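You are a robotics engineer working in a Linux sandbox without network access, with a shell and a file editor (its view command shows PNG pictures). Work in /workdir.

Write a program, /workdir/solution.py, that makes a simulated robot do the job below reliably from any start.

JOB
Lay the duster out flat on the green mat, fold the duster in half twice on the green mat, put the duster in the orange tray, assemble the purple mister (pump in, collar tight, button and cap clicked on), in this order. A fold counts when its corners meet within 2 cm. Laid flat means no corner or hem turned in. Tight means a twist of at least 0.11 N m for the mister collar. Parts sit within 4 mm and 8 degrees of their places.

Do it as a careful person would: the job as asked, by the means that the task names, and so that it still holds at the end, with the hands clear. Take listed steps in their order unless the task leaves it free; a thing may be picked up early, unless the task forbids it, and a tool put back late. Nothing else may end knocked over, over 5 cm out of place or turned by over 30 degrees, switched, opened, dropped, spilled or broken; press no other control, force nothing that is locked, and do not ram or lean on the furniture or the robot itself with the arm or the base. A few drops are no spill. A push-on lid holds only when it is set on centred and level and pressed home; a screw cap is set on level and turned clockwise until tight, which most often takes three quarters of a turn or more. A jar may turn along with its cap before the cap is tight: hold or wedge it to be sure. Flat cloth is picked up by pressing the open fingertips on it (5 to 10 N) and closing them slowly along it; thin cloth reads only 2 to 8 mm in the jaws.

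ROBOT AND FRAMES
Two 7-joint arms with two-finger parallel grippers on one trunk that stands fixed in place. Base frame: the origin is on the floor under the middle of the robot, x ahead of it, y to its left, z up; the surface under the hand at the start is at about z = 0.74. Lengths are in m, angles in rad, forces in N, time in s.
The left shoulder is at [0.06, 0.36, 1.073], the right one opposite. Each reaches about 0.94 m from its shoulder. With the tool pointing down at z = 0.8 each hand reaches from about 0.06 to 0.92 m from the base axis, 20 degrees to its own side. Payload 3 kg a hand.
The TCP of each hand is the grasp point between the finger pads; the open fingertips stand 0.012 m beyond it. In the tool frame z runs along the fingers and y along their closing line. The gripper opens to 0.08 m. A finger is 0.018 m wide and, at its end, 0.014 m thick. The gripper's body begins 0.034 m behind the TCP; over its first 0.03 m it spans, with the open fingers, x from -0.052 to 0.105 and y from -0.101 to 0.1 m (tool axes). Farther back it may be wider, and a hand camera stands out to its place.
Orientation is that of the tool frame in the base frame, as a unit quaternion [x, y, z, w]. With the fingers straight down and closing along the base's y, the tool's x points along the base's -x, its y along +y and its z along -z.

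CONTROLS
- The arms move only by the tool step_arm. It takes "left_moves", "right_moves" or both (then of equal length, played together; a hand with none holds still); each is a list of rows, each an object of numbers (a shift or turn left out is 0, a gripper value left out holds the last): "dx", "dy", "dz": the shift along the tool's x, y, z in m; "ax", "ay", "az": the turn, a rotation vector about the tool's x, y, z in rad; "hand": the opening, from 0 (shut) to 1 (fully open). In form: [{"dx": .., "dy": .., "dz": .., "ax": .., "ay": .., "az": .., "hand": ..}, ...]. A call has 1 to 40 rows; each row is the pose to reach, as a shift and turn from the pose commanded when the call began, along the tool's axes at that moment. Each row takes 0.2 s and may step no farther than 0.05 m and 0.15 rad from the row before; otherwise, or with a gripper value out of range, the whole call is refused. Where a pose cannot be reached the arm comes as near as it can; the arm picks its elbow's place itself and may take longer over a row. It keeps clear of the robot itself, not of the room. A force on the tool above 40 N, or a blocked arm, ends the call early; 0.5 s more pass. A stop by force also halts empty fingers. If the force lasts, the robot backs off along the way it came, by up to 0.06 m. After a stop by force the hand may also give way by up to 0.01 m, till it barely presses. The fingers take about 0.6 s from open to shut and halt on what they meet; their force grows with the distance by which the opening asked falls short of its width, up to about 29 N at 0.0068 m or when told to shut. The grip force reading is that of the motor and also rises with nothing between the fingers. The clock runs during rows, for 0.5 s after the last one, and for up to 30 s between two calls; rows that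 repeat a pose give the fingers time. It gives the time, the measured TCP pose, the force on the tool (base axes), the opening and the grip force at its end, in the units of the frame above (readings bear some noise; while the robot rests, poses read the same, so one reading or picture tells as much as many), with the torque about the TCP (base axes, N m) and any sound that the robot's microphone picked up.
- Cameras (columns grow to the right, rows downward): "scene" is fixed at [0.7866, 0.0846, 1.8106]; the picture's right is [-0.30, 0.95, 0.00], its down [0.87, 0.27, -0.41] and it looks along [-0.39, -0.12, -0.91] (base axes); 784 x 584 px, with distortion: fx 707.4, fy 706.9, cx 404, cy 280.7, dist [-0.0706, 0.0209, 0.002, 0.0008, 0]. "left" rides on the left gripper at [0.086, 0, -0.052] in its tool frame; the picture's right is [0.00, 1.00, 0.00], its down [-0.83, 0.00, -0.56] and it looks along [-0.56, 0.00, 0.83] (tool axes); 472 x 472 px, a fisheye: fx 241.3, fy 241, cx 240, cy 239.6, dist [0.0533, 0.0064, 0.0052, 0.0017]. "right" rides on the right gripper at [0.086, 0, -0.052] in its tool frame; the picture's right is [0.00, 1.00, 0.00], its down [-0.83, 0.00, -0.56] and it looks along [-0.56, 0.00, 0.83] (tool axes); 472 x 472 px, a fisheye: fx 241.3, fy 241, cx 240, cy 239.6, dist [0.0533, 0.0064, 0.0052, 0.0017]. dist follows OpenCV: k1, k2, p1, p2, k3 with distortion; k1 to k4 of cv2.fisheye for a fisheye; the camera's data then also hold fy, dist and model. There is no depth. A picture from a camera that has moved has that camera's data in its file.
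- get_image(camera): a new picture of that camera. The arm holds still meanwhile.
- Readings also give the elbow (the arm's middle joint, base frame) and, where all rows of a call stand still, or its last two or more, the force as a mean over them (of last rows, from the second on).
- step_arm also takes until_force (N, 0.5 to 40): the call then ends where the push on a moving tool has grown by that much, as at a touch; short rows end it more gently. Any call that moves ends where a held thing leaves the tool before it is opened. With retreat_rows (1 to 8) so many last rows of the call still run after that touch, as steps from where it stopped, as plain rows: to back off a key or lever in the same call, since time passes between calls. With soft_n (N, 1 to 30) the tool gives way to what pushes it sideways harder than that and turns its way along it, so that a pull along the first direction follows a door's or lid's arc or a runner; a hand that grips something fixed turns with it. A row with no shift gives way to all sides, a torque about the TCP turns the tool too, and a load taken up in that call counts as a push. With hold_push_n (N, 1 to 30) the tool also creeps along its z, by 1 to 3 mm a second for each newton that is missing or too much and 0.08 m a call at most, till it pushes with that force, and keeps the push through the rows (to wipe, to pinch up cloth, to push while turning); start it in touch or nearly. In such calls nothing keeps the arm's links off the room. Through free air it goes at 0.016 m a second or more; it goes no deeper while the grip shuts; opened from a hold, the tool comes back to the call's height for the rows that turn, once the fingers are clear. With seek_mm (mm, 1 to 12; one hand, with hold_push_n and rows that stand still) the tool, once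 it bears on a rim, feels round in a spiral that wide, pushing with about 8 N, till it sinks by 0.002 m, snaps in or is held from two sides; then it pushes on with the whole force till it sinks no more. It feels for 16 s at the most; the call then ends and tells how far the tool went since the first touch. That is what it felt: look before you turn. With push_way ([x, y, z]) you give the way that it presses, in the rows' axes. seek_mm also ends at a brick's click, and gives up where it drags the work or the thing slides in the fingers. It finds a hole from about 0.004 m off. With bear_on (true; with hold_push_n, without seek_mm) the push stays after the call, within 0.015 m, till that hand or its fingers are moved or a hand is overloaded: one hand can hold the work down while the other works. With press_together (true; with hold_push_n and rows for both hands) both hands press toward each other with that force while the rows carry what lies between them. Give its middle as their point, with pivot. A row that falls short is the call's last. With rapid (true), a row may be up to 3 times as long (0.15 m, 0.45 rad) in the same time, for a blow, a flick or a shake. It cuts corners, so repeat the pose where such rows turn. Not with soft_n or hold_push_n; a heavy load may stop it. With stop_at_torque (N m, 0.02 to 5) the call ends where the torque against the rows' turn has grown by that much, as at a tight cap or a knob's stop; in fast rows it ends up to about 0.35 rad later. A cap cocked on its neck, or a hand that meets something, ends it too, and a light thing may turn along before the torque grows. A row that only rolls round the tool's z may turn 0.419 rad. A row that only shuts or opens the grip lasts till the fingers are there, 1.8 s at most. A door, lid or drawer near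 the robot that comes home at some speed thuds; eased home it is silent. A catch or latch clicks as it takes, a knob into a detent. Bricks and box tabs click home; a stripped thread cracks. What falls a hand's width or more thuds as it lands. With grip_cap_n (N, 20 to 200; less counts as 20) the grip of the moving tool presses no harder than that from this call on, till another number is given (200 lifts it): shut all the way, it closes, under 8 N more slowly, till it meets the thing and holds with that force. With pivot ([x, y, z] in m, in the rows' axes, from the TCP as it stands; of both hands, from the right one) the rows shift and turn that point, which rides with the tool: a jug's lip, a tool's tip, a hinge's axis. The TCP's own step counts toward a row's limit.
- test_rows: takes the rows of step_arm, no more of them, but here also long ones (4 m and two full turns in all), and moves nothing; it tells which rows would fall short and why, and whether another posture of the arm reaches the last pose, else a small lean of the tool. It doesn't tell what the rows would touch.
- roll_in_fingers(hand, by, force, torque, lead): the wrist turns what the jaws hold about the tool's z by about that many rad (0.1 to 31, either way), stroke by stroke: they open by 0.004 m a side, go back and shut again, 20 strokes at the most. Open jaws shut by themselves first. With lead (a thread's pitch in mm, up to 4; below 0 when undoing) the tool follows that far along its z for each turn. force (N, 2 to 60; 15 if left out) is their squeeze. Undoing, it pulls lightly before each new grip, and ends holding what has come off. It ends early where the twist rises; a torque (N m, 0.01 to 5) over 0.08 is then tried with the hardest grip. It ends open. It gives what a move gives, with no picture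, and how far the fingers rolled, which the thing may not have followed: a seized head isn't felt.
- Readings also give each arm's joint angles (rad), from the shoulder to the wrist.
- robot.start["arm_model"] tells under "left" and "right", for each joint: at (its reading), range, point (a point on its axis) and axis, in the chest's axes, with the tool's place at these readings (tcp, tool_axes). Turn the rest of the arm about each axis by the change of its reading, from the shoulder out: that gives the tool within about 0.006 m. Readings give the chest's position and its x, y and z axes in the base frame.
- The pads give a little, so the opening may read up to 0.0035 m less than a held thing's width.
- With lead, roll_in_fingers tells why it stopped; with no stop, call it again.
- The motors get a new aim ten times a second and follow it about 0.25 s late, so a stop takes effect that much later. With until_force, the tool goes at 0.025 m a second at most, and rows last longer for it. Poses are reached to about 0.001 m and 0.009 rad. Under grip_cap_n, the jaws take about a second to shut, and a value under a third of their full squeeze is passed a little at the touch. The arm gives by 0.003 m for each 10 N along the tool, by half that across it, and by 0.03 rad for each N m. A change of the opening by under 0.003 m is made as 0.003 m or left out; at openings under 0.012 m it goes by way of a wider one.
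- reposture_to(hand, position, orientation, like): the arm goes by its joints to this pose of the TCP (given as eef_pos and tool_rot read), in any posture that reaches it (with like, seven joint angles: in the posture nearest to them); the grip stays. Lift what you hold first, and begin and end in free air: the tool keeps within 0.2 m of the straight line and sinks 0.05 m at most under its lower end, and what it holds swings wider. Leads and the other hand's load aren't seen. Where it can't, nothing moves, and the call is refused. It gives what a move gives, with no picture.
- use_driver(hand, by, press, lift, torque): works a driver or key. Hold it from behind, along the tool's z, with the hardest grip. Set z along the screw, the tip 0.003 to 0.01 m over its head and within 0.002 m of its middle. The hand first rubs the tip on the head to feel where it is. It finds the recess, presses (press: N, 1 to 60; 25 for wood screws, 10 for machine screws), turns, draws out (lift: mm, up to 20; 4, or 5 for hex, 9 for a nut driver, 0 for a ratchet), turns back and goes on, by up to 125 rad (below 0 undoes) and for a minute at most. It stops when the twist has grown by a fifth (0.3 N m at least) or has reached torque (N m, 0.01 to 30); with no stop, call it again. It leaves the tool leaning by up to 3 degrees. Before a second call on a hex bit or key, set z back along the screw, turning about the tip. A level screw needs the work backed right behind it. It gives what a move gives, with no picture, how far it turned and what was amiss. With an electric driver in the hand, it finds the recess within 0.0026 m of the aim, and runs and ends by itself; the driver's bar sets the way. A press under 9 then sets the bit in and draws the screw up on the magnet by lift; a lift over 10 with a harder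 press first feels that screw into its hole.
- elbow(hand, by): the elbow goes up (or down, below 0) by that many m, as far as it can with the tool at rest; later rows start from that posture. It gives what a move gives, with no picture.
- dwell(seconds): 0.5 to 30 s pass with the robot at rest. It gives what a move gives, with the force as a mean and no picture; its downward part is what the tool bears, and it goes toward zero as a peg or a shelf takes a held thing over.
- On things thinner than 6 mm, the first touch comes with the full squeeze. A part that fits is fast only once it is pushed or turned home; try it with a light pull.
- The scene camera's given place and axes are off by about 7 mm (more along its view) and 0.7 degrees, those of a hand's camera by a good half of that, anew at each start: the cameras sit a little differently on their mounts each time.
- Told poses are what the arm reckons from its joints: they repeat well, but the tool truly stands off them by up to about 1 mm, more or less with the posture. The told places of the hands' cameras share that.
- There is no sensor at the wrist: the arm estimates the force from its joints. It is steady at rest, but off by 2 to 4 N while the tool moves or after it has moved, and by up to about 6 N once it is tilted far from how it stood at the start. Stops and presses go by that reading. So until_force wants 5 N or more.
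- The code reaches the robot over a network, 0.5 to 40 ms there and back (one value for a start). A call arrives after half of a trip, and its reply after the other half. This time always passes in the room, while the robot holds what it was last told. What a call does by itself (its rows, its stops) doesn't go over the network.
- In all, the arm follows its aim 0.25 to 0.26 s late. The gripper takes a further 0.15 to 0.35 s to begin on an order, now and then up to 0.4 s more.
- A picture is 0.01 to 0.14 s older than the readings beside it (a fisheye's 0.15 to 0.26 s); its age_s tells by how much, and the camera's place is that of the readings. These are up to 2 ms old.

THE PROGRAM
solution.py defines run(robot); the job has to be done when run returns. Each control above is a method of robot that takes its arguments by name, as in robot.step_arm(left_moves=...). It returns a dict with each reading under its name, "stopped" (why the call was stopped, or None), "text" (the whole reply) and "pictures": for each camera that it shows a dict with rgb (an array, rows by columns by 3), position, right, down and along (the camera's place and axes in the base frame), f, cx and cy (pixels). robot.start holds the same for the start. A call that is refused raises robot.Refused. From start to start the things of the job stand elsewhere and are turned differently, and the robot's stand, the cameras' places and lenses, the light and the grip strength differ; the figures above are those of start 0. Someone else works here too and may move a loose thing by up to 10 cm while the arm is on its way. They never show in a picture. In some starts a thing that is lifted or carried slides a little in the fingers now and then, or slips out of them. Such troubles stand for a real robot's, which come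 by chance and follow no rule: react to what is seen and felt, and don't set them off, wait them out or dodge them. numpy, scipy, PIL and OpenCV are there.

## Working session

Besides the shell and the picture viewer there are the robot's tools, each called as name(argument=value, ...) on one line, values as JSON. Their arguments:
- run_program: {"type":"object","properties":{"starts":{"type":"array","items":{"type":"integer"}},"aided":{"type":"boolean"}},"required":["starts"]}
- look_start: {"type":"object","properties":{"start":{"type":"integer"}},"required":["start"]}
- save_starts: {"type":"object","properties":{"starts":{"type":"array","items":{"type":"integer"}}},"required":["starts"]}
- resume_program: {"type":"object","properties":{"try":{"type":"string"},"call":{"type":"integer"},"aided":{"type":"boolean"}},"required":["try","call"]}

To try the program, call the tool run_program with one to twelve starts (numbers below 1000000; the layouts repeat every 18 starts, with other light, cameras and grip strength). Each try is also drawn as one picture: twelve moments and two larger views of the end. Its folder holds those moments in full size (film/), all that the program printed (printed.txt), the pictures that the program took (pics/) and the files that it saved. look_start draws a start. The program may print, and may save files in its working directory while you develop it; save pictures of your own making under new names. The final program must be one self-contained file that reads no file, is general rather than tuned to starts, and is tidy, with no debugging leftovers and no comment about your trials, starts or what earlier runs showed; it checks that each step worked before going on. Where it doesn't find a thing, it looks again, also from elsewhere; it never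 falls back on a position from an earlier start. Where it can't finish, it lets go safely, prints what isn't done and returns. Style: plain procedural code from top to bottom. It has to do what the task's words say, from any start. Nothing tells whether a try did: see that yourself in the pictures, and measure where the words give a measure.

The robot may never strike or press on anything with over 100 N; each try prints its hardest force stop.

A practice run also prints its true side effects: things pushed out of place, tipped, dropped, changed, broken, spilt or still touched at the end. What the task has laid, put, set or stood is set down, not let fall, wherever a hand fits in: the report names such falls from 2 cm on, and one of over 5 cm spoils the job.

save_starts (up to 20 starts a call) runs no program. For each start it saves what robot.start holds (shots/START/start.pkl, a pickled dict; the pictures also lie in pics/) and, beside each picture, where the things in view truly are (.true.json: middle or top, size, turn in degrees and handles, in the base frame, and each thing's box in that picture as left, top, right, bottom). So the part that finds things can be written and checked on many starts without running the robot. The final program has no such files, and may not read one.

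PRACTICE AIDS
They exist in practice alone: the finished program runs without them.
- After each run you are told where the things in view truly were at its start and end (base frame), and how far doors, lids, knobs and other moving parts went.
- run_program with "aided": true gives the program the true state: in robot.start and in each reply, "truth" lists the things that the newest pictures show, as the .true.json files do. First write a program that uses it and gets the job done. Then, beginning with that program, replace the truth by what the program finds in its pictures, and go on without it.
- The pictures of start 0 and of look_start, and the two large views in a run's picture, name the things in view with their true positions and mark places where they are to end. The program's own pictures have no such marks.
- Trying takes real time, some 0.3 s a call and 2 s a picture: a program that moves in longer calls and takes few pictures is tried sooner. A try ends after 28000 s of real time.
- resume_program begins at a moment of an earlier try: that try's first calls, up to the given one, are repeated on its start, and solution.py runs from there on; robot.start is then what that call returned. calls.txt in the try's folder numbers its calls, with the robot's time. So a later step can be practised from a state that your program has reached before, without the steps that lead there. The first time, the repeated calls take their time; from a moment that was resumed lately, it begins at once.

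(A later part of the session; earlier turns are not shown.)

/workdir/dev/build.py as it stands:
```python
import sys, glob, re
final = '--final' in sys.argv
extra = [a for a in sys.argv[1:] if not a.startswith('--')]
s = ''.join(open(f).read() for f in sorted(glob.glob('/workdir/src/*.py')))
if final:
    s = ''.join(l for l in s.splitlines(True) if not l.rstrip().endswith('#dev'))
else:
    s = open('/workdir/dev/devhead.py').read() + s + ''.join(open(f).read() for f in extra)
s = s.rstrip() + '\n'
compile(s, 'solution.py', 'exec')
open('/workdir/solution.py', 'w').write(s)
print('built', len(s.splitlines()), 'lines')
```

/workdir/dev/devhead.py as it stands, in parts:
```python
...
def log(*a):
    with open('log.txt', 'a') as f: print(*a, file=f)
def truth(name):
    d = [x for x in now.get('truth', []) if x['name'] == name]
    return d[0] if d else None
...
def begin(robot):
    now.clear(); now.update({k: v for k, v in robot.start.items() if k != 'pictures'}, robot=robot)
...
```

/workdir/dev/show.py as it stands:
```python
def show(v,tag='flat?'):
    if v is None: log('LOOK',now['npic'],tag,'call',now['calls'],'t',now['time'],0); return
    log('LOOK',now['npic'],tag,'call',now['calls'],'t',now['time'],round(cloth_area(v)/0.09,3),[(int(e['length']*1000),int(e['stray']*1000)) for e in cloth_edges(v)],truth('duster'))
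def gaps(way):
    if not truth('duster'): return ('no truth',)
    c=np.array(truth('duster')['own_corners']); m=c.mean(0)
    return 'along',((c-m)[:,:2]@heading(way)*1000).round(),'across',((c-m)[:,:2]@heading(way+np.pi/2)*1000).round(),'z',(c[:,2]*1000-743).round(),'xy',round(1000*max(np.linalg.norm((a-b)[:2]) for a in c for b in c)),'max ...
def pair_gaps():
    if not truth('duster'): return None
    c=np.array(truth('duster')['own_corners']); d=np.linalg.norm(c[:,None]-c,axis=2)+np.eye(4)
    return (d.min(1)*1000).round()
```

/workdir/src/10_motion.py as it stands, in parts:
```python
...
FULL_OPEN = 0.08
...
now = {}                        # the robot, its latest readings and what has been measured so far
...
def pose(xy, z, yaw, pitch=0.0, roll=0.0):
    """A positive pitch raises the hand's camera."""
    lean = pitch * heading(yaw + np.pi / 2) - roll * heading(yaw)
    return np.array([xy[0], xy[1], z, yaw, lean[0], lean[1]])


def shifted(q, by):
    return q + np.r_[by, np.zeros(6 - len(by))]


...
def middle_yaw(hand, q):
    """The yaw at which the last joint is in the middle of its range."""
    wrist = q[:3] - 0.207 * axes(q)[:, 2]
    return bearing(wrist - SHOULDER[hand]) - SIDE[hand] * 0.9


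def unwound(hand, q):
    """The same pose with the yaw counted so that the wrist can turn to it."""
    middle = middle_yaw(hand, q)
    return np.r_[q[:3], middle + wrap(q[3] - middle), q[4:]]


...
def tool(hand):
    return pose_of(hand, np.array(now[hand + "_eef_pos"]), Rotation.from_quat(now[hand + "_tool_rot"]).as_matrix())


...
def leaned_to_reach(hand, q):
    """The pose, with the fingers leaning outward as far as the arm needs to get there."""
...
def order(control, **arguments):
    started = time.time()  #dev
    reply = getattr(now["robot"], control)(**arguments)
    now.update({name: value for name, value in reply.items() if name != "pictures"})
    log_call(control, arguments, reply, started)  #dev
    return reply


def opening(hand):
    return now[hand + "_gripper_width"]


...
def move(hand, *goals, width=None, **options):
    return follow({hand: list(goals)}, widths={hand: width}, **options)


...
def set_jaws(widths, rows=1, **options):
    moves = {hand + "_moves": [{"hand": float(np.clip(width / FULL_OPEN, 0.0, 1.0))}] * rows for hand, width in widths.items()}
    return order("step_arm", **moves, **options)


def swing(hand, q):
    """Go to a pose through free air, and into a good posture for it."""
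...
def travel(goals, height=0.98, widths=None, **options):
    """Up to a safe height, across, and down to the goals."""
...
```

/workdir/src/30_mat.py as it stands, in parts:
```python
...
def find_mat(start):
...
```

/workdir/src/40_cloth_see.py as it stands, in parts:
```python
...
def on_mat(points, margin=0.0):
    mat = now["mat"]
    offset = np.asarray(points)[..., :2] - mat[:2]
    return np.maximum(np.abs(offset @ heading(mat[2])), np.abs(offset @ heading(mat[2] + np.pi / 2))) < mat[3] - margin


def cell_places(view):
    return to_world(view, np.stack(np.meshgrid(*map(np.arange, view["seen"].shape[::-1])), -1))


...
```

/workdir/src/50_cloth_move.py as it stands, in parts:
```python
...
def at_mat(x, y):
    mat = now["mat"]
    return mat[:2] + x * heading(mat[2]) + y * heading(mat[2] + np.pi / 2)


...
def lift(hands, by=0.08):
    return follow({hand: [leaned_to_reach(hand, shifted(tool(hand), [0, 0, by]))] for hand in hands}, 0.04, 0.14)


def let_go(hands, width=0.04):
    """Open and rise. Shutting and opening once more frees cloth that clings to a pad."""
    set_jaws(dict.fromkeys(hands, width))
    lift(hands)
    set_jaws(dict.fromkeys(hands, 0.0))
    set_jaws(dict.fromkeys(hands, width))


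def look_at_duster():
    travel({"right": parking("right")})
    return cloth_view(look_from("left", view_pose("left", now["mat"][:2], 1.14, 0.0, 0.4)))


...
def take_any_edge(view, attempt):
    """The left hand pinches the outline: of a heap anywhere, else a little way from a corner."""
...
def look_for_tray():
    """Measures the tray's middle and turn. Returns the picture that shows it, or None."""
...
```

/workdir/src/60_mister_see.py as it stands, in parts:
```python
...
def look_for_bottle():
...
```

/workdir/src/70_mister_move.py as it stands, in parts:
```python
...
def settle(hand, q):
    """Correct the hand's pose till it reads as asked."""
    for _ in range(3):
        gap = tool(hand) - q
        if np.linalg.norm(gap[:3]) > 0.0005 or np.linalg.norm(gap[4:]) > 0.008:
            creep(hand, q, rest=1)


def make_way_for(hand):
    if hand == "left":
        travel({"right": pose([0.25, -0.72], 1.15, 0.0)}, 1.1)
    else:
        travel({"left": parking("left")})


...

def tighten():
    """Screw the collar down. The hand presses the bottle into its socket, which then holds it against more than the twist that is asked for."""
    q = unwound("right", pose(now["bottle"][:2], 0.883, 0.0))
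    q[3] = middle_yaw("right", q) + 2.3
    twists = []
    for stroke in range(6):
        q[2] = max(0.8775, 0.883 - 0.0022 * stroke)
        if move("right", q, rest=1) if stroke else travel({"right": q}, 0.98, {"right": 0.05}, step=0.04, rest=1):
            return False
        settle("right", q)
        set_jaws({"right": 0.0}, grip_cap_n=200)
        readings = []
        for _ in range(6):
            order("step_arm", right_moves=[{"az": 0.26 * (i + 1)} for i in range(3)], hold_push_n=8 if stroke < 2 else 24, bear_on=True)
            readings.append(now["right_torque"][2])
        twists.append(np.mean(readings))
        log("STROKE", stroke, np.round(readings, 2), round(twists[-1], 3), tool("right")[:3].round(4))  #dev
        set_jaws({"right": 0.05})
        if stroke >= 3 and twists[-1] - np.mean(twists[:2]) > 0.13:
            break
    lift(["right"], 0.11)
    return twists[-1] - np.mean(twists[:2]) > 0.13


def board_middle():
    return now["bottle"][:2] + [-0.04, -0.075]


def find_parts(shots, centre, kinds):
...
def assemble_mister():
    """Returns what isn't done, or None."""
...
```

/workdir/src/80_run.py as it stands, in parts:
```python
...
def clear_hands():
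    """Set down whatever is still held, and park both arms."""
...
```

```bash
cd /workdir; cp src/70_mister_move.py dev/old70a.py; python3 - <<'E'
s=open('src/70_mister_move.py').read()
a=s.index('def tighten():'); b=s.index('def board_middle')
new='''def tighten():
    """Screw the collar down, an eighth of a turn at a time. The hand presses the bottle into its socket, which then holds it against
    more than the twist that is asked for. Fingers that slip take a new grip. Tells whether the twist has risen."""
    q = unwound("right", pose(now["bottle"][:2], 0.883, 0.0))
    q[3] = middle_yaw("right", q) + 2.3
    twists, tight = [], False
    for stroke in range(12):
        q[2], force = max(0.8775, 0.883 - 0.00037 * len(twists)), 8 if len(twists) < 12 else 20
        if move("right", q, rest=1) if stroke else travel({"right": q}, 0.98, {"right": 0.05}, step=0.04, rest=1):
            break
        settle("right", q)
        set_jaws({"right": 0.0}, grip_cap_n=200)
        width = opening("right")
        for _ in range(6):
            order("step_arm", right_moves=[{"az": 0.26 * (i + 1)} for i in range(3)], hold_push_n=force, bear_on=True)
            twists.append(now["right_torque"][2])
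            if abs(opening("right") - width) > 0.0004 or tool("right")[2] < q[2] - 0.005:
                break
        log("STROKE", stroke, np.round(twists[-6:], 2), len(twists), round(np.mean(twists[-5:]) - np.mean(twists[:12]), 3), tool("right")[:3].round(4), width, opening("right"), truth("mister bottle") and truth("mister bottle")["yaw"])  #dev
        order("step_arm", right_moves=[{"dz": -0.0003 * force}, {"dz": -0.0003 * force, "hand": 0.05 / FULL_OPEN}])
        tight = len(twists) > 19 and np.mean(twists[-5:]) - np.mean(twists[:12]) > 0.13
        if tight or len(twists) > 36:
            break
    lift(["right"], 0.11)
    return tight


'''
open('src/70_mister_move.py','w').write(s[:a]+new+s[b:])
E
cat > dev/m9.py <<'E'
import traceback
def dev_clear():
    for attempt in range(4):
        view=look_at_duster()
        if view is None or on_mat(cell_places(view)[view['mask']]).sum()<500: return
        if take_any_edge(view,attempt):
            move('left',shifted(tool('left'),[0,0,0.12]),unwound('left',leaned_to_reach('left',pose(at_mat(-0.05,0.0),1.3,-1.2))),step=0.08)
            swing('left',pose([0.1,0.9],1.25,0.5))
        let_go(['left'])
def run(robot):
    begin(robot); t0=time.time()
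    find_mat(robot.start); make_way_for('right'); look_for_tray(); now['bottle']=look_for_bottle()
    dev_clear(); log('RESULT cleared',now['calls'],now['time'])
    try: log('RESULT mister',assemble_mister(),'call',now['calls'],'t',now['time'],round(time.time()-t0))
    except Exception: log('RESULT ERROR',traceback.format_exc())
    clear_hands()
E
cat dev/show.py dev/mh.py dev/m9.py > dev/x.py; python3 dev/build.py dev/x.py
```

```text
built 2122 lines
```

run_program(starts=[54,55,57,58,60,61,63,65,66,67,69,71], aided=true)

```text
start 54: the program ran to its end; ended at 515 s after 388 calls; force stops 0; side effects: duster on the floor; picture: runs/094_start54/film.png
truly, at the start (base frame, m): duster middle [0.553, 0.104, 0.759], its own corners [[0.503, 0.028, 0.744], [0.453, 0.104, 0.749], [0.626, 0.138, 0.744], [0.663, 0.053, 0.745]], 32% lying open; green mat top [0.525, 0.068, 0.743], turned 90.0 degrees; duster tray top [0.64, -0.265, 0.744], turned -94.0 degrees; mister pump middle [0.459, -0.335, 0.817], turned -90.0 degrees; mister collar middle [0.368, -0.254, 0.76], turned -96.0 degrees; spray button middle [0.353, -0.185, 0.756], turned -23.0 degrees; mister cap middle [0.404, -0.337, 0.762], turned -43.0 degrees; coriander pot middle [0.535, -0.425, 0.767], turned 90.0 degrees; salt pot middle [0.455, -0.425, 0.767], turned 90.0 degrees; chilli pot middle [0.535, -0.507, 0.767], turned 90.0 degrees; pepper pot middle [0.455, -0.507, 0.767], turned 90.0 degrees; cumin pot middle [0.615, -0.425, 0.767], turned 90.0 degrees; turmeric pot middle [0.375, -0.425, 0.767], turned 90.0 degrees; spice spoon middle [0.686, -0.43, 0.779], turned -90.0 degrees; cardamom pot middle [0.375, -0.507, 0.767], turned 90.0 degrees; spice spoon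 middle [0.686, -0.5, 0.779], turned -90.0 degrees
truly, at the end (base frame, m): duster middle [0.123, 0.857, 0.013], its own corners [[0.176, 0.857, 0.002], [0.148, 0.739, 0.001], [0.077, 0.753, 0.001], [0.084, 0.873, 0.001]], 43% lying open; green mat top [0.525, 0.068, 0.743], turned 90.0 degrees; duster tray top [0.64, -0.265, 0.744], turned -94.0 degrees; mister pump middle [0.44, -0.188, 0.83], turned 9.0 degrees; mister collar middle [0.441, -0.187, 0.872], turned 17.0 degrees; spray button middle [0.44, -0.188, 0.899], turned -31.0 degrees; mister cap middle [0.441, -0.187, 0.896], turned -57.0 degrees; turmeric pot middle [0.375, -0.425, 0.767], turned 90.0 degrees; mister bottle middle [0.441, -0.187, 0.81], turned 27.0 degrees; salt pot middle [0.455, -0.425, 0.767], turned 90.0 degrees; brown carton back bottom flap middle [0.396, 0.52, 0.751], turned to 0.0 degrees (shut 90.0, open 0.0); brown carton right bottom flap middle [0.4, 0.49, 0.744], turned to -0.0 degrees (shut 90.0, open 0.0); brown carton back wall middle [0.485, 0.52, 0.751], turned to 178.0 degrees (shut 90.0, open 0.0); brown carton right wall middle [0.485, 0.49, 0.744], turned to 2.0 degrees (shut 90.0, open 0.0); mister board middle [0.426, -0.249, 0.786], turned -90.0 degrees; coriander pot middle [0.535, -0.425, 0.767], turned 90.0 degrees
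truly, parts that move: brown carton back bottom flap turns from 90 (shut) to 0 (open) degrees: 0 at the start, 0 to 0 on the way, 0 at the end; brown carton right bottom flap turns from 90 (shut) to 0 (open) degrees: -0 at the start, -0 to -0 on the way, -0 at the end; brown carton back wall turns from 90 (shut) to 0 (open) degrees: 178 at the start, 178 to 178 on the way, 178 at the end; brown carton right wall turns from 90 (shut) to 0 (open) degrees: 2 at the start, 2 to 2 on the way, 2 at the end; brown carton back top flap turns from 90 (shut) to 0 (open) degrees: 0 at the start, 0 to 0 on the way, 0 at the end; brown carton front bottom flap turns from 90 (shut) to 0 (open) degrees: 0 at the start, 0 to 0 on the way, 0 at the end; brown carton left bottom flap turns from 90 (shut) to 0 (open) degrees: 0 at the start, 0 to 0 on the way, 0 at the end

start 55: the program ran to its end; ended at 557 s after 418 calls; force stops 0; side effects: duster on the floor; picture: runs/094_start55/film.png
truly, at the start (base frame, m): duster middle [0.534, 0.03, 0.761], its own corners [[0.498, -0.021, 0.744], [0.454, 0.031, 0.756], [0.617, 0.066, 0.744], [0.613, 0.004, 0.744]], 23% lying open; green mat top [0.525, 0.068, 0.743], turned 90.0 degrees; duster tray top [0.663, -0.26, 0.744], turned -87.0 degrees; mister pump middle [0.459, -0.335, 0.817], turned -90.0 degrees; mister collar middle [0.392, -0.265, 0.76], turned -23.0 degrees; spray button middle [0.339, -0.205, 0.748], turned -176.0 degrees; mister cap middle [0.324, -0.273, 0.754], turned 90.0 degrees; mister bottle middle [0.44, -0.188, 0.81], turned -90.0 degrees; mister board middle [0.425, -0.25, 0.786], turned -90.0 degrees; salt pot middle [0.455, -0.425, 0.767], turned 90.0 degrees; coriander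 pot middle [0.535, -0.425, 0.767], turned 90.0 degrees; turmeric pot middle [0.375, -0.425, 0.767], turned 90.0 degrees; cumin pot middle [0.615, -0.425, 0.767], turned 90.0 degrees; spice spoon middle [0.686, -0.43, 0.779], turned -90.0 degrees; orange tray middle [0.663, -0.26, 0.757], turned -87.0 degrees; pepper pot middle [0.455, -0.507, 0.767], turned 90.0 degrees
truly, at the end (base frame, m): duster middle [0.029, 0.903, 0.009], its own corners [[0.043, 0.977, 0.001], [-0.054, 0.801, 0.001], [-0.156, 0.934, 0.001], [0.117, 0.929, 0.008]], 47% lying open; green mat top [0.525, 0.068, 0.743], turned 90.0 degrees; duster tray top [0.663, -0.26, 0.744], turned -87.0 degrees; mister pump middle [0.441, -0.187, 0.83], turned 37.0 degrees; mister collar middle [0.441, -0.188, 0.872], turned -122.0 degrees; spray button middle [0.441, -0.187, 0.899], turned -175.0 degrees; mister cap middle [0.441, -0.188, 0.896], turned -28.0 degrees; turmeric pot middle [0.375, -0.425, 0.767], turned 90.0 degrees; mister bottle middle [0.441, -0.188, 0.81], turned 44.0 degrees; salt pot middle [0.455, -0.425, 0.767], turned 90.0 degrees; brown carton back bottom flap middle [0.396, 0.52, 0.751], turned to 0.0 degrees (shut 90.0, open 0.0); brown carton right bottom flap middle [0.4, 0.49, 0.744], turned to -0.0 degrees (shut 90.0, open 0.0); brown carton back wall middle [0.485, 0.52, 0.751], turned to 178.0 degrees (shut 90.0, open 0.0); mister board middle [0.425, -0.25, 0.786], turned -90.0 degrees; brown carton right wall middle [0.485, 0.49, 0.744], turned to 2.0 degrees (shut 90.0, open 0.0); coriander pot middle [0.535, -0.425, 0.767], turned 90.0 degrees
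truly, parts that move: brown carton back bottom flap turns from 90 (shut) to 0 (open) degrees: 0 at the start, 0 to 0 on the way, 0 at the end; brown carton right bottom flap turns from 90 (shut) to 0 (open) degrees: -0 at the start, -0 to -0 on the way, -0 at the end; brown carton back wall turns from 90 (shut) to 0 (open) degrees: 178 at the start, 178 to 178 on the way, 178 at the end; brown carton right wall turns from 90 (shut) to 0 (open) degrees: 2 at the start, 2 to 2 on the way, 2 at the end; brown carton back top flap turns from 90 (shut) to 0 (open) degrees: 0 at the start, 0 to 0 on the way, 0 at the end; brown carton front bottom flap turns from 90 (shut) to 0 (open) degrees: 0 at the start, 0 to 0 on the way, 0 at the end; brown carton left bottom flap turns from 90 (shut) to 0 (open) degrees: 0 at the start, 0 to 0 on the way, 0 at the end

start 57: the program ran to its end; ended at 522 s after 390 calls; force stops 0; side effects: duster on the floor; picture: runs/094_start57/film.png
truly, at the start (base frame, m): duster middle [0.55, 0.068, 0.763], its own corners [[0.5, 0.029, 0.744], [0.46, 0.098, 0.768], [0.653, 0.126, 0.744], [0.625, 0.016, 0.745]], 29% lying open; green mat top [0.525, 0.118, 0.743], turned 90.0 degrees; duster tray top [0.664, -0.215, 0.744], turned -89.0 degrees; mister pump middle [0.459, -0.285, 0.817], turned -90.0 degrees; mister collar middle [0.439, -0.21, 0.76], turned 63.0 degrees; spray button middle [0.328, -0.19, 0.748], turned 148.0 degrees; mister cap middle [0.324, -0.269, 0.755], turned 111.0 degrees; coriander pot middle [0.535, -0.375, 0.767], turned 90.0 degrees; salt pot middle [0.455, -0.375, 0.767], turned 90.0 degrees; chilli pot middle [0.535, -0.457, 0.767], turned 90.0 degrees; cumin pot middle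 [0.615, -0.375, 0.767], turned 90.0 degrees; pepper pot middle [0.455, -0.457, 0.767], turned 90.0 degrees; turmeric pot middle [0.375, -0.375, 0.767], turned 90.0 degrees; spice spoon middle [0.686, -0.38, 0.779], turned -90.0 degrees; mister bottle middle [0.44, -0.138, 0.81], turned -90.0 degrees; cardamom pot middle [0.375, -0.457, 0.767], turned 90.0 degrees
truly, at the end (base frame, m): duster middle [0.008, 0.93, 0.007], its own corners [[0.075, 0.856, 0.002], [0.059, 0.809, 0.005], [-0.141, 0.904, 0.003], [-0.002, 1.111, 0.002]], 61% lying open; green mat top [0.525, 0.118, 0.743], turned 90.0 degrees; duster tray top [0.664, -0.215, 0.744], turned -89.0 degrees; mister pump middle [0.44, -0.137, 0.83], turned -162.0 degrees; mister collar middle [0.44, -0.138, 0.872], turned 5.0 degrees; spray button middle [0.44, -0.137, 0.899], turned 148.0 degrees; mister cap middle [0.44, -0.138, 0.896], turned -86.0 degrees; turmeric pot middle [0.375, -0.375, 0.767], turned 90.0 degrees; mister bottle middle [0.44, -0.138, 0.81], turned -176.0 degrees; salt pot middle [0.455, -0.375, 0.767], turned 90.0 degrees; brown carton back bottom flap middle [0.396, 0.57, 0.751], turned to 0.0 degrees (shut 90.0, open 0.0); brown carton right bottom flap middle [0.4, 0.54, 0.744], turned to -0.0 degrees (shut 90.0, open 0.0); brown carton back wall middle [0.485, 0.57, 0.751], turned to 178.0 degrees (shut 90.0, open 0.0); mister board middle [0.425, -0.199, 0.786], turned -90.0 degrees; brown carton right wall middle [0.485, 0.54, 0.744], turned to 2.0 degrees (shut 90.0, open 0.0); coriander pot middle [0.535, -0.375, 0.767], turned 90.0 degrees
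truly, parts that move: brown carton back bottom flap turns from 90 (shut) to 0 (open) degrees: 0 at the start, 0 to 0 on the way, 0 at the end; brown carton right bottom flap turns from 90 (shut) to 0 (open) degrees: -0 at the start, -0 to -0 on the way, -0 at the end; brown carton back wall turns from 90 (shut) to 0 (open) degrees: 178 at the start, 178 to 178 on the way, 178 at the end; brown carton right wall turns from 90 (shut) to 0 (open) degrees: 2 at the start, 2 to 2 on the way, 2 at the end; brown carton back top flap turns from 90 (shut) to 0 (open) degrees: 0 at the start, 0 to 0 on the way, 0 at the end; brown carton front bottom flap turns from 90 (shut) to 0 (open) degrees: 0 at the start, 0 to 0 on the way, 0 at the end; brown carton left bottom flap turns from 90 (shut) to 0 (open) degrees: 0 at the start, 0 to 0 on the way, 0 at the end; brown carton left wall turns from 90 (shut) to 0 (open) degrees: 2 at the start, 2 to 2 on the way, 2 at the end

start 58: the program ran to its end; ended at 511 s after 390 calls; force stops 1, the hardest at 40 N; side effects: duster on the floor; picture: runs/094_start58/film.png
truly, at the start (base frame, m): duster middle [0.556, 0.174, 0.759], its own corners [[0.519, 0.115, 0.744], [0.468, 0.176, 0.766], [0.619, 0.248, 0.744], [0.623, 0.082, 0.744]], 27% lying open; green mat top [0.525, 0.168, 0.743], turned 90.0 degrees; duster tray top [0.637, -0.164, 0.744], turned -96.0 degrees; mister pump middle [0.459, -0.235, 0.817], turned -90.0 degrees; mister collar middle [0.393, -0.262, 0.758], turned -137.0 degrees; spray button middle [0.385, -0.188, 0.756], turned -134.0 degrees; mister cap middle [0.359, -0.114, 0.762], turned -37.0 degrees; coriander pot middle [0.535, -0.325, 0.767], turned 90.0 degrees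; cumin pot middle [0.615, -0.325, 0.767], turned 90.0 degrees; spice spoon middle [0.686, -0.33, 0.779], turned -90.0 degrees; salt pot middle [0.455, -0.325, 0.767], turned 90.0 degrees; chilli pot middle [0.535, -0.407, 0.767], turned 90.0 degrees; mister bottle middle [0.44, -0.088, 0.81], turned -90.0 degrees; spice spoon middle [0.686, -0.4, 0.779], turned -90.0 degrees; orange tray middle [0.637, -0.164, 0.757], turned -96.0 degrees; pepper pot middle [0.455, -0.407, 0.767], turned 90.0 degrees
truly, at the end (base frame, m): duster middle [0.122, 0.926, 0.011], its own corners [[0.066, 0.832, 0.003], [0.179, 0.822, 0.033], [0.172, 1.088, 0.008], [0.028, 1.014, 0.001]], 48% lying open; green mat top [0.525, 0.168, 0.743], turned 90.0 degrees; duster tray top [0.637, -0.164, 0.744], turned -96.0 degrees; mister pump middle [0.44, -0.088, 0.83], turned 58.0 degrees; mister collar middle [0.44, -0.087, 0.872], turned 4.0 degrees; spray button middle [0.44, -0.088, 0.899], turned -127.0 degrees; mister cap middle [0.44, -0.087, 0.896], turned -60.0 degrees; turmeric pot middle [0.375, -0.325, 0.767], turned 90.0 degrees; mister bottle middle [0.44, -0.087, 0.81], turned 58.0 degrees; salt pot middle [0.455, -0.325, 0.767], turned 90.0 degrees; brown carton back bottom flap middle [0.396, 0.62, 0.751], turned to 0.0 degrees (shut 90.0, open 0.0); brown carton right bottom flap middle [0.4, 0.59, 0.744], turned to -0.0 degrees (shut 90.0, open 0.0); brown carton back wall middle [0.485, 0.62, 0.751], turned to 178.0 degrees (shut 90.0, open 0.0); mister board middle [0.425, -0.149, 0.786], turned -90.0 degrees; brown carton right wall middle [0.485, 0.59, 0.744], turned to 2.0 degrees (shut 90.0, open 0.0); coriander pot middle [0.535, -0.325, 0.767], turned 90.0 degrees
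truly, parts that move: brown carton back bottom flap turns from 90 (shut) to 0 (open) degrees: 0 at the start, 0 to 0 on the way, 0 at the end; brown carton right bottom flap turns from 90 (shut) to 0 (open) degrees: -0 at the start, -0 to -0 on the way, -0 at the end; brown carton back wall turns from 90 (shut) to 0 (open) degrees: 178 at the start, 178 to 178 on the way, 178 at the end; brown carton right wall turns from 90 (shut) to 0 (open) degrees: 2 at the start, 2 to 2 on the way, 2 at the end; brown carton back top flap turns from 90 (shut) to 0 (open) degrees: 0 at the start, 0 to 0 on the way, 0 at the end; brown carton right top flap turns from 90 (shut) to 0 (open) degrees: -0 at the start, -0 to -0 on the way, -0 at the end; brown carton front bottom flap turns from 90 (shut) to 0 (open) degrees: 0 at the start, 0 to 0 on the way, 0 at the end

start 60: the program ran to its end; ended at 516 s after 397 calls; force stops 0; side effects: none; picture: runs/094_start60/film.png
truly, at the start (base frame, m): duster middle [0.496, 0.126, 0.764], its own corners [[0.473, 0.079, 0.744], [0.434, 0.136, 0.754], [0.575, 0.151, 0.744], [0.564, 0.084, 0.745]], 19% lying open; green mat top [0.475, 0.068, 0.743], turned 90.0 degrees; duster tray top [0.623, -0.262, 0.744], turned -93.0 degrees; mister pump middle [0.409, -0.335, 0.817], turned -90.0 degrees; mister collar middle [0.35, -0.326, 0.76], turned -174.0 degrees; spray button middle [0.4, -0.274, 0.756], turned 136.0 degrees; mister cap middle [0.334, -0.216, 0.762], turned 87.0 degrees; coriander pot middle [0.485, -0.425, 0.767], turned 90.0 degrees; chilli pot middle [0.485, -0.507, 0.767], turned 90.0 degrees; cumin pot middle [0.565, -0.425, 0.767], turned 90.0 degrees; salt pot middle [0.405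, -0.425, 0.767], turned 90.0 degrees; spice spoon middle [0.636, -0.43, 0.779], turned -90.0 degrees; pepper pot middle [0.405, -0.507, 0.767], turned 90.0 degrees; spice spoon middle [0.636, -0.5, 0.779], turned -90.0 degrees; mister bottle middle [0.39, -0.188, 0.81], turned -90.0 degrees; turmeric pot middle [0.325, -0.425, 0.767], turned 90.0 degrees
truly, at the end (base frame, m): duster middle [0.496, 0.126, 0.764], its own corners [[0.473, 0.079, 0.744], [0.434, 0.136, 0.754], [0.575, 0.151, 0.744], [0.564, 0.084, 0.745]], 19% lying open; green mat top [0.475, 0.068, 0.743], turned 90.0 degrees; duster tray top [0.623, -0.262, 0.744], turned -93.0 degrees; mister collar middle [0.391, -0.188, 0.872], turned -160.0 degrees; mister cap middle [0.391, -0.188, 0.896], turned -17.0 degrees; salt pot middle [0.405, -0.425, 0.767], turned 90.0 degrees; mister bottle middle [0.391, -0.188, 0.81], turned -53.0 degrees; turmeric pot middle [0.325, -0.425, 0.767], turned 90.0 degrees; brown carton back wall middle [0.435, 0.52, 0.751], turned to 178.0 degrees (shut 90.0, open 0.0); coriander pot middle [0.485, -0.425, 0.767], turned 90.0 degrees; brown carton back bottom flap middle [0.346, 0.52, 0.751], turned to 0.0 degrees (shut 90.0, open 0.0); brown carton right wall middle [0.435, 0.49, 0.744], turned to 2.0 degrees (shut 90.0, open 0.0); brown carton right bottom flap middle [0.35, 0.49, 0.744], turned to -0.0 degrees (shut 90.0, open 0.0); mister board middle [0.376, -0.25, 0.786], turned -90.0 degrees; pepper pot middle [0.405, -0.507, 0.767], turned 90.0 degrees; brown carton back top flap middle [0.524, 0.52, 0.751], turned to 0.0 degrees (shut 90.0, open 0.0)
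truly, parts that move: brown carton back wall turns from 90 (shut) to 0 (open) degrees: 178 at the start, 178 to 178 on the way, 178 at the end; brown carton back bottom flap turns from 90 (shut) to 0 (open) degrees: 0 at the start, 0 to 0 on the way, 0 at the end; brown carton right wall turns from 90 (shut) to 0 (open) degrees: 2 at the start, 2 to 2 on the way, 2 at the end; brown carton right bottom flap turns from 90 (shut) to 0 (open) degrees: -0 at the start, -0 to -0 on the way, -0 at the end; brown carton back top flap turns from 90 (shut) to 0 (open) degrees: 0 at the start, 0 to 0 on the way, 0 at the end; brown carton right top flap turns from 90 (shut) to 0 (open) degrees: -0 at the start, -0 to -0 on the way, -0 at the end; brown carton front bottom flap turns from 90 (shut) to 0 (open) degrees: 0 at the start, 0 to 0 on the way, 0 at the end

start 61: the program ran to its end; ended at 505 s after 383 calls; force stops 0; side effects: duster on the floor; picture: runs/094_start61/film.png
truly, at the start (base frame, m): duster middle [0.544, 0.169, 0.76], its own corners [[0.49, 0.158, 0.746], [0.475, 0.221, 0.771], [0.642, 0.183, 0.744], [0.598, 0.095, 0.745]], 26% lying open; green mat top [0.525, 0.218, 0.743], turned 90.0 degrees; duster tray top [0.679, -0.107, 0.744], turned -81.0 degrees; mister pump middle [0.459, -0.185, 0.817], turned -90.0 degrees; mister collar middle [0.441, -0.114, 0.76], turned -69.0 degrees; spray button middle [0.326, -0.041, 0.748], turned -82.0 degrees; mister cap middle [0.494, -0.114, 0.762], turned -152.0 degrees; coriander pot middle [0.535, -0.275, 0.767], turned 90.0 degrees; mister bottle middle [0.44, -0.038, 0.81], turned -90.0 degrees; salt pot middle [0.455, -0.275, 0.767], turned 90.0 degrees; cumin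 pot middle [0.615, -0.275, 0.767], turned 90.0 degrees; spice spoon middle [0.686, -0.28, 0.779], turned -90.0 degrees; chilli pot middle [0.535, -0.357, 0.767], turned 90.0 degrees; blue tape gun middle [0.519, 0.483, 0.769], turned 0.0 degrees; mister board middle [0.425, -0.1, 0.786], turned -90.0 degrees; turmeric pot middle [0.375, -0.275, 0.767], turned 90.0 degrees
truly, at the end (base frame, m): duster middle [0.127, 0.975, 0.012], its own corners [[0.054, 1.05, 0.002], [0.15, 1.131, 0.001], [0.087, 0.973, 0.001], [0.103, 0.8, 0.001]], 54% lying open; green mat top [0.525, 0.218, 0.743], turned 90.0 degrees; duster tray top [0.679, -0.107, 0.744], turned -81.0 degrees; mister pump middle [0.44, -0.039, 0.83], turned 157.0 degrees; mister collar middle [0.441, -0.038, 0.872], turned 166.0 degrees; spray button middle [0.44, -0.039, 0.899], turned -80.0 degrees; mister cap middle [0.441, -0.038, 0.896], turned 127.0 degrees; turmeric pot middle [0.375, -0.275, 0.767], turned 90.0 degrees; mister bottle middle [0.441, -0.038, 0.81], turned 151.0 degrees; salt pot middle [0.455, -0.275, 0.767], turned 90.0 degrees; brown carton back bottom flap middle [0.396, 0.67, 0.751], turned to 0.0 degrees (shut 90.0, open 0.0); brown carton right bottom flap middle [0.4, 0.64, 0.744], turned to -0.0 degrees (shut 90.0, open 0.0); brown carton back wall middle [0.485, 0.67, 0.751], turned to 178.0 degrees (shut 90.0, open 0.0); brown carton right wall middle [0.485, 0.64, 0.744], turned to 2.0 degrees (shut 90.0, open 0.0); mister board middle [0.425, -0.099, 0.786], turned -90.0 degrees; coriander pot middle [0.535, -0.275, 0.767], turned 90.0 degrees
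truly, parts that move: brown carton back bottom flap turns from 90 (shut) to 0 (open) degrees: 0 at the start, 0 to 0 on the way, 0 at the end; brown carton right bottom flap turns from 90 (shut) to 0 (open) degrees: -0 at the start, -0 to -0 on the way, -0 at the end; brown carton back wall turns from 90 (shut) to 0 (open) degrees: 178 at the start, 178 to 178 on the way, 178 at the end; brown carton right wall turns from 90 (shut) to 0 (open) degrees: 2 at the start, 2 to 2 on the way, 2 at the end; brown carton back top flap turns from 90 (shut) to 0 (open) degrees: 0 at the start, 0 to 0 on the way, 0 at the end; brown carton right top flap turns from 90 (shut) to 0 (open) degrees: -0 at the start, -0 to -0 on the way, -0 at the end; brown carton front bottom flap turns from 90 (shut) to 0 (open) degrees: 0 at the start, 0 to 0 on the way, 0 at the end; brown carton left bottom flap turns from 90 (shut) to 0 (open) degrees: 0 at the start, 0 to 0 on the way, 0 at the end

start 63: the program ran to its end; ended at 570 s after 424 calls; force stops 0; side effects: duster on the floor; picture: runs/094_start63/film.png
truly, at the start (base frame, m): duster middle [0.632, 0.084, 0.76], its own corners [[0.596, 0.027, 0.744], [0.551, 0.072, 0.774], [0.686, 0.109, 0.744], [0.741, 0.04, 0.744]], 24% lying open; green mat top [0.625, 0.118, 0.743], turned 90.0 degrees; duster tray top [0.765, -0.209, 0.744], turned -81.0 degrees; mister pump middle [0.559, -0.285, 0.817], turned -90.0 degrees; mister collar middle [0.422, -0.099, 0.752], turned 136.0 degrees; spray button middle [0.459, -0.221, 0.756], turned 178.0 degrees; mister cap middle [0.508, -0.305, 0.762], turned -110.0 degrees; mister bottle middle [0.54, -0.138, 0.81], turned -90.0 degrees; salt pot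 middle [0.555, -0.375, 0.767], turned 90.0 degrees; coriander pot middle [0.635, -0.375, 0.767], turned 90.0 degrees; turmeric pot middle [0.475, -0.375, 0.767], turned 90.0 degrees; mister board middle [0.525, -0.2, 0.786], turned -90.0 degrees; pepper pot middle [0.555, -0.457, 0.767], turned 90.0 degrees; cumin pot middle [0.715, -0.375, 0.767], turned 90.0 degrees; chilli pot middle [0.635, -0.457, 0.767], turned 90.0 degrees; cardamom pot middle [0.475, -0.457, 0.767], turned 90.0 degrees
truly, at the end (base frame, m): duster middle [0.099, 0.941, 0.013], its own corners [[0.147, 0.858, 0.009], [0.012, 0.936, 0.001], [0.041, 0.909, 0.001], [0.113, 1.091, 0.001]], 42% lying open; green mat top [0.625, 0.118, 0.743], turned 90.0 degrees; duster tray top [0.765, -0.209, 0.744], turned -81.0 degrees; mister pump middle [0.54, -0.137, 0.83], turned 165.0 degrees; mister collar middle [0.54, -0.138, 0.872], turned 17.0 degrees; spray button middle [0.54, -0.137, 0.899], turned 177.0 degrees; mister cap middle [0.54, -0.138, 0.896], turned -102.0 degrees; turmeric pot middle [0.475, -0.375, 0.767], turned 90.0 degrees; brown carton back bottom flap middle [0.496, 0.57, 0.751], turned to 0.0 degrees (shut 90.0, open 0.0); brown carton right bottom flap middle [0.5, 0.54, 0.744], turned to -0.0 degrees (shut 90.0, open 0.0); mister bottle middle [0.54, -0.138, 0.81], turned 175.0 degrees; salt pot middle [0.555, -0.375, 0.767], turned 90.0 degrees; cardamom pot middle [0.475, -0.457, 0.767], turned 90.0 degrees; mister board middle [0.525, -0.199, 0.786], turned -90.0 degrees; brown carton back wall middle [0.585, 0.57, 0.751], turned to 178.0 degrees (shut 90.0, open 0.0); pepper pot middle [0.555, -0.457, 0.767], turned 90.0 degrees
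truly, parts that move: brown carton back bottom flap turns from 90 (shut) to 0 (open) degrees: 0 at the start, 0 to 0 on the way, 0 at the end; brown carton right bottom flap turns from 90 (shut) to 0 (open) degrees: -0 at the start, -0 to -0 on the way, -0 at the end; brown carton back wall turns from 90 (shut) to 0 (open) degrees: 178 at the start, 178 to 178 on the way, 178 at the end; brown carton right wall turns from 90 (shut) to 0 (open) degrees: 2 at the start, 2 to 2 on the way, 2 at the end; brown carton front bottom flap turns from 90 (shut) to 0 (open) degrees: 0 at the start, 0 to 0 on the way, 0 at the end; brown carton left bottom flap turns from 90 (shut) to 0 (open) degrees: 0 at the start, 0 to 0 on the way, 0 at the end; brown carton back top flap turns from 90 (shut) to 0 (open) degrees: 0 at the start, 0 to 0 on the way, 0 at the end

start 65: the program ran to its end; ended at 541 s after 411 calls; force stops 0; side effects: duster on the floor; picture: runs/094_start65/film.png
truly, at the start (base frame, m): duster middle [0.647, 0.026, 0.759], its own corners [[0.61, -0.032, 0.744], [0.566, 0.022, 0.771], [0.719, 0.071, 0.744], [0.733, -0.041, 0.748]], 26% lying open; green mat top [0.625, 0.068, 0.743], turned 90.0 degrees; duster tray top [0.736, -0.254, 0.744], turned -91.0 degrees; mister pump middle [0.559, -0.335, 0.817], turned -90.0 degrees; mister collar middle [0.589, -0.248, 0.76], turned 13.0 degrees; spray button middle [0.418, -0.172, 0.748], turned -174.0 degrees; mister cap middle [0.508, -0.373, 0.757], turned -98.0 degrees; salt pot middle [0.555, -0.425, 0.767], turned 90.0 degrees; coriander pot middle [0.635, -0.425, 0.767], turned 90.0 degrees; mister bottle middle [0.54, -0.188, 0.81], turned -90.0 degrees; turmeric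 pot middle [0.475, -0.425, 0.767], turned 90.0 degrees; pepper pot middle [0.555, -0.507, 0.767], turned 90.0 degrees; chilli pot middle [0.635, -0.507, 0.767], turned 90.0 degrees; cumin pot middle [0.715, -0.425, 0.767], turned 90.0 degrees; cardamom pot middle [0.475, -0.507, 0.767], turned 90.0 degrees; mister board middle [0.525, -0.25, 0.786], turned -90.0 degrees
truly, at the end (base frame, m): duster middle [0.062, 0.973, 0.006], its own corners [[0.021, 0.935, 0.001], [-0.071, 0.878, 0.003], [0.004, 1.142, 0.001], [0.086, 1.094, 0.001]], 52% lying open; green mat top [0.625, 0.068, 0.743], turned 90.0 degrees; duster tray top [0.736, -0.254, 0.744], turned -91.0 degrees; mister pump middle [0.539, -0.188, 0.83], turned -68.0 degrees; mister collar middle [0.54, -0.188, 0.872], turned 42.0 degrees; spray button middle [0.539, -0.188, 0.899], turned 179.0 degrees; mister cap middle [0.54, -0.188, 0.896], turned -120.0 degrees; turmeric pot middle [0.475, -0.425, 0.767], turned 90.0 degrees; brown carton back bottom flap middle [0.496, 0.52, 0.751], turned to 0.0 degrees (shut 90.0, open 0.0); brown carton right bottom flap middle [0.5, 0.49, 0.744], turned to -0.0 degrees (shut 90.0, open 0.0); mister bottle middle [0.54, -0.188, 0.81], turned -50.0 degrees; salt pot middle [0.555, -0.425, 0.767], turned 90.0 degrees; cardamom pot middle [0.475, -0.507, 0.767], turned 90.0 degrees; mister board middle [0.525, -0.249, 0.786], turned -90.0 degrees; brown carton back wall middle [0.585, 0.52, 0.751], turned to 178.0 degrees (shut 90.0, open 0.0); pepper pot middle [0.555, -0.507, 0.767], turned 90.0 degrees
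truly, parts that move: brown carton back bottom flap turns from 90 (shut) to 0 (open) degrees: 0 at the start, 0 to 0 on the way, 0 at the end; brown carton right bottom flap turns from 90 (shut) to 0 (open) degrees: -0 at the start, -0 to -0 on the way, -0 at the end; brown carton back wall turns from 90 (shut) to 0 (open) degrees: 178 at the start, 178 to 178 on the way, 178 at the end; brown carton right wall turns from 90 (shut) to 0 (open) degrees: 2 at the start, 2 to 2 on the way, 2 at the end; brown carton front bottom flap turns from 90 (shut) to 0 (open) degrees: 0 at the start, 0 to 0 on the way, 0 at the end; brown carton left bottom flap turns from 90 (shut) to 0 (open) degrees: 0 at the start, 0 to 0 on the way, 0 at the end; brown carton back top flap turns from 90 (shut) to 0 (open) degrees: 0 at the start, 0 to 0 on the way, 0 at the end

start 66: the program ran to its end; ended at 503 s after 381 calls; force stops 0; side effects: duster on the floor; picture: runs/094_start66/film.png
truly, at the start (base frame, m): duster middle [0.616, 0.136, 0.764], its own corners [[0.568, 0.105, 0.744], [0.542, 0.168, 0.765], [0.715, 0.168, 0.744], [0.653, 0.084, 0.744]], 23% lying open; green mat top [0.575, 0.168, 0.743], turned 90.0 degrees; duster tray top [0.755, -0.164, 0.744], turned -93.0 degrees; mister pump middle [0.509, -0.235, 0.817], turned -90.0 degrees; mister collar middle [0.373, -0.257, 0.752], turned 34.0 degrees; spray button middle [0.427, -0.267, 0.748], turned 55.0 degrees; mister cap middle [0.516, -0.164, 0.762], turned 81.0 degrees; salt pot middle [0.505, -0.325, 0.767], turned 90.0 degrees; coriander pot middle [0.585, -0.325, 0.767], turned 90.0 degrees; turmeric pot middle [0.425, -0.325, 0.767], turned 90.0 degrees; mister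 bottle middle [0.49, -0.088, 0.81], turned -90.0 degrees; pepper pot middle [0.505, -0.407, 0.767], turned 90.0 degrees; chilli pot middle [0.585, -0.407, 0.767], turned 90.0 degrees; cumin pot middle [0.665, -0.325, 0.767], turned 90.0 degrees; mister board middle [0.475, -0.15, 0.786], turned -90.0 degrees; cardamom pot middle [0.425, -0.407, 0.767], turned 90.0 degrees
truly, at the end (base frame, m): duster middle [0.146, 0.953, 0.01], its own corners [[0.009, 1.032, 0.001], [0.202, 1.115, 0.001], [0.119, 1.019, 0.001], [0.103, 0.761, 0.002]], 55% lying open; green mat top [0.575, 0.168, 0.743], turned 90.0 degrees; duster tray top [0.755, -0.164, 0.744], turned -93.0 degrees; mister pump middle [0.491, -0.087, 0.83], turned 158.0 degrees; mister collar middle [0.491, -0.087, 0.872], turned -91.0 degrees; spray button middle [0.491, -0.087, 0.899], turned 62.0 degrees; mister cap middle [0.491, -0.087, 0.896], turned -132.0 degrees; turmeric pot middle [0.425, -0.325, 0.767], turned 90.0 degrees; brown carton back bottom flap middle [0.446, 0.62, 0.751], turned to 0.0 degrees (shut 90.0, open 0.0); mister bottle middle [0.491, -0.087, 0.81], turned 154.0 degrees; salt pot middle [0.505, -0.325, 0.767], turned 90.0 degrees; brown carton right bottom flap middle [0.45, 0.59, 0.744], turned to -0.0 degrees (shut 90.0, open 0.0); cardamom pot middle [0.425, -0.407, 0.767], turned 90.0 degrees; mister board middle [0.475, -0.149, 0.786], turned -90.0 degrees; brown carton back wall middle [0.535, 0.62, 0.751], turned to 178.0 degrees (shut 90.0, open 0.0); brown carton right wall middle [0.535, 0.59, 0.744], turned to 2.0 degrees (shut 90.0, open 0.0)
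truly, parts that move: brown carton back bottom flap turns from 90 (shut) to 0 (open) degrees: 0 at the start, 0 to 0 on the way, 0 at the end; brown carton right bottom flap turns from 90 (shut) to 0 (open) degrees: -0 at the start, -0 to -0 on the way, -0 at the end; brown carton back wall turns from 90 (shut) to 0 (open) degrees: 178 at the start, 178 to 178 on the way, 178 at the end; brown carton right wall turns from 90 (shut) to 0 (open) degrees: 2 at the start, 2 to 2 on the way, 2 at the end; brown carton front bottom flap turns from 90 (shut) to 0 (open) degrees: 0 at the start, 0 to 0 on the way, 0 at the end; brown carton left bottom flap turns from 90 (shut) to 0 (open) degrees: 0 at the start, 0 to 0 on the way, 0 at the end; brown carton back top flap turns from 90 (shut) to 0 (open) degrees: 0 at the start, 0 to 0 on the way, 0 at the end

start 67: the program ran to its end; ended at 1193 s after 923 calls; force stops 0; side effects: ms button on the floor; duster on the floor; picture: runs/094_start67/film.png
truly, at the start (base frame, m): duster middle [0.596, 0.2, 0.763], its own corners [[0.551, 0.163, 0.744], [0.524, 0.226, 0.766], [0.673, 0.2, 0.744], [0.639, 0.179, 0.745]], 19% lying open; green mat top [0.575, 0.218, 0.743], turned 90.0 degrees; duster tray top [0.701, -0.115, 0.744], turned -99.0 degrees; mister pump middle [0.509, -0.185, 0.817], turned -90.0 degrees; mister collar middle [0.384, -0.057, 0.752], turned -127.0 degrees; spray button middle [0.562, -0.187, 0.748], turned 91.0 degrees; mister cap middle [0.363, -0.181, 0.754], turned 67.0 degrees; coriander pot middle [0.585, -0.275, 0.767], turned 90.0 degrees; cumin pot middle [0.665, -0.275, 0.767], turned 90.0 degrees; spice spoon middle [0.736, -0.28, 0.779], turned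 -90.0 degrees; salt pot middle [0.505, -0.275, 0.767], turned 90.0 degrees; mister bottle middle [0.49, -0.038, 0.81], turned -90.0 degrees; chilli pot middle [0.585, -0.357, 0.767], turned 90.0 degrees; spice spoon middle [0.736, -0.35, 0.779], turned -90.0 degrees; orange tray middle [0.701, -0.115, 0.757], turned -99.0 degrees; pepper pot middle [0.505, -0.357, 0.767], turned 90.0 degrees
truly, at the end (base frame, m): duster middle [0.02, 0.939, 0.01], its own corners [[-0.074, 0.904, 0.002], [-0.117, 0.988, 0.001], [0.095, 0.924, 0.001], [0.122, 0.805, 0.004]], 53% lying open; green mat top [0.575, 0.218, 0.743], turned 90.0 degrees; duster tray top [0.701, -0.115, 0.744], turned -99.0 degrees; mister pump middle [0.497, -0.059, 0.833], turned 138.0 degrees; mister collar middle [0.499, -0.069, 0.874], turned 96.0 degrees; spray button middle [0.239, -0.123, 0.008], turned 131.0 degrees; mister cap middle [0.363, -0.181, 0.754], turned 67.0 degrees; turmeric pot middle [0.425, -0.275, 0.767], turned 90.0 degrees; mister bottle middle [0.497, -0.055, 0.814], turned 149.0 degrees; brown carton back bottom flap middle [0.446, 0.67, 0.751], turned to 0.0 degrees (shut 90.0, open 0.0); salt pot middle [0.505, -0.275, 0.767], turned 90.0 degrees; brown carton right bottom flap middle [0.45, 0.64, 0.744], turned to -0.0 degrees (shut 90.0, open 0.0); cardamom pot middle [0.425, -0.357, 0.767], turned 90.0 degrees; mister board middle [0.479, -0.105, 0.786], turned -92.0 degrees; brown carton back wall middle [0.535, 0.67, 0.751], turned to 178.0 degrees (shut 90.0, open 0.0); brown carton right wall middle [0.535, 0.64, 0.744], turned to 2.0 degrees (shut 90.0, open 0.0)
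truly, parts that move: brown carton back bottom flap turns from 90 (shut) to 0 (open) degrees: 0 at the start, 0 to 0 on the way, 0 at the end; brown carton right bottom flap turns from 90 (shut) to 0 (open) degrees: -0 at the start, -0 to -0 on the way, -0 at the end; brown carton back wall turns from 90 (shut) to 0 (open) degrees: 178 at the start, 178 to 178 on the way, 178 at the end; brown carton right wall turns from 90 (shut) to 0 (open) degrees: 2 at the start, 2 to 2 on the way, 2 at the end; brown carton front bottom flap turns from 90 (shut) to 0 (open) degrees: 0 at the start, 0 to 0 on the way, 0 at the end; brown carton left bottom flap turns from 90 (shut) to 0 (open) degrees: 0 at the start, 0 to 0 on the way, 0 at the end; brown carton back top flap turns from 90 (shut) to 0 (open) degrees: 0 at the start, 0 to 0 on the way, 0 at the end; brown carton right top flap turns from 90 (shut) to 0 (open) degrees: -0 at the start, -0 to -0 on the way, -0 at the end

start 69: the program ran to its end; ended at 563 s after 410 calls; force stops 0; side effects: duster on the floor; picture: runs/094_start69/film.png
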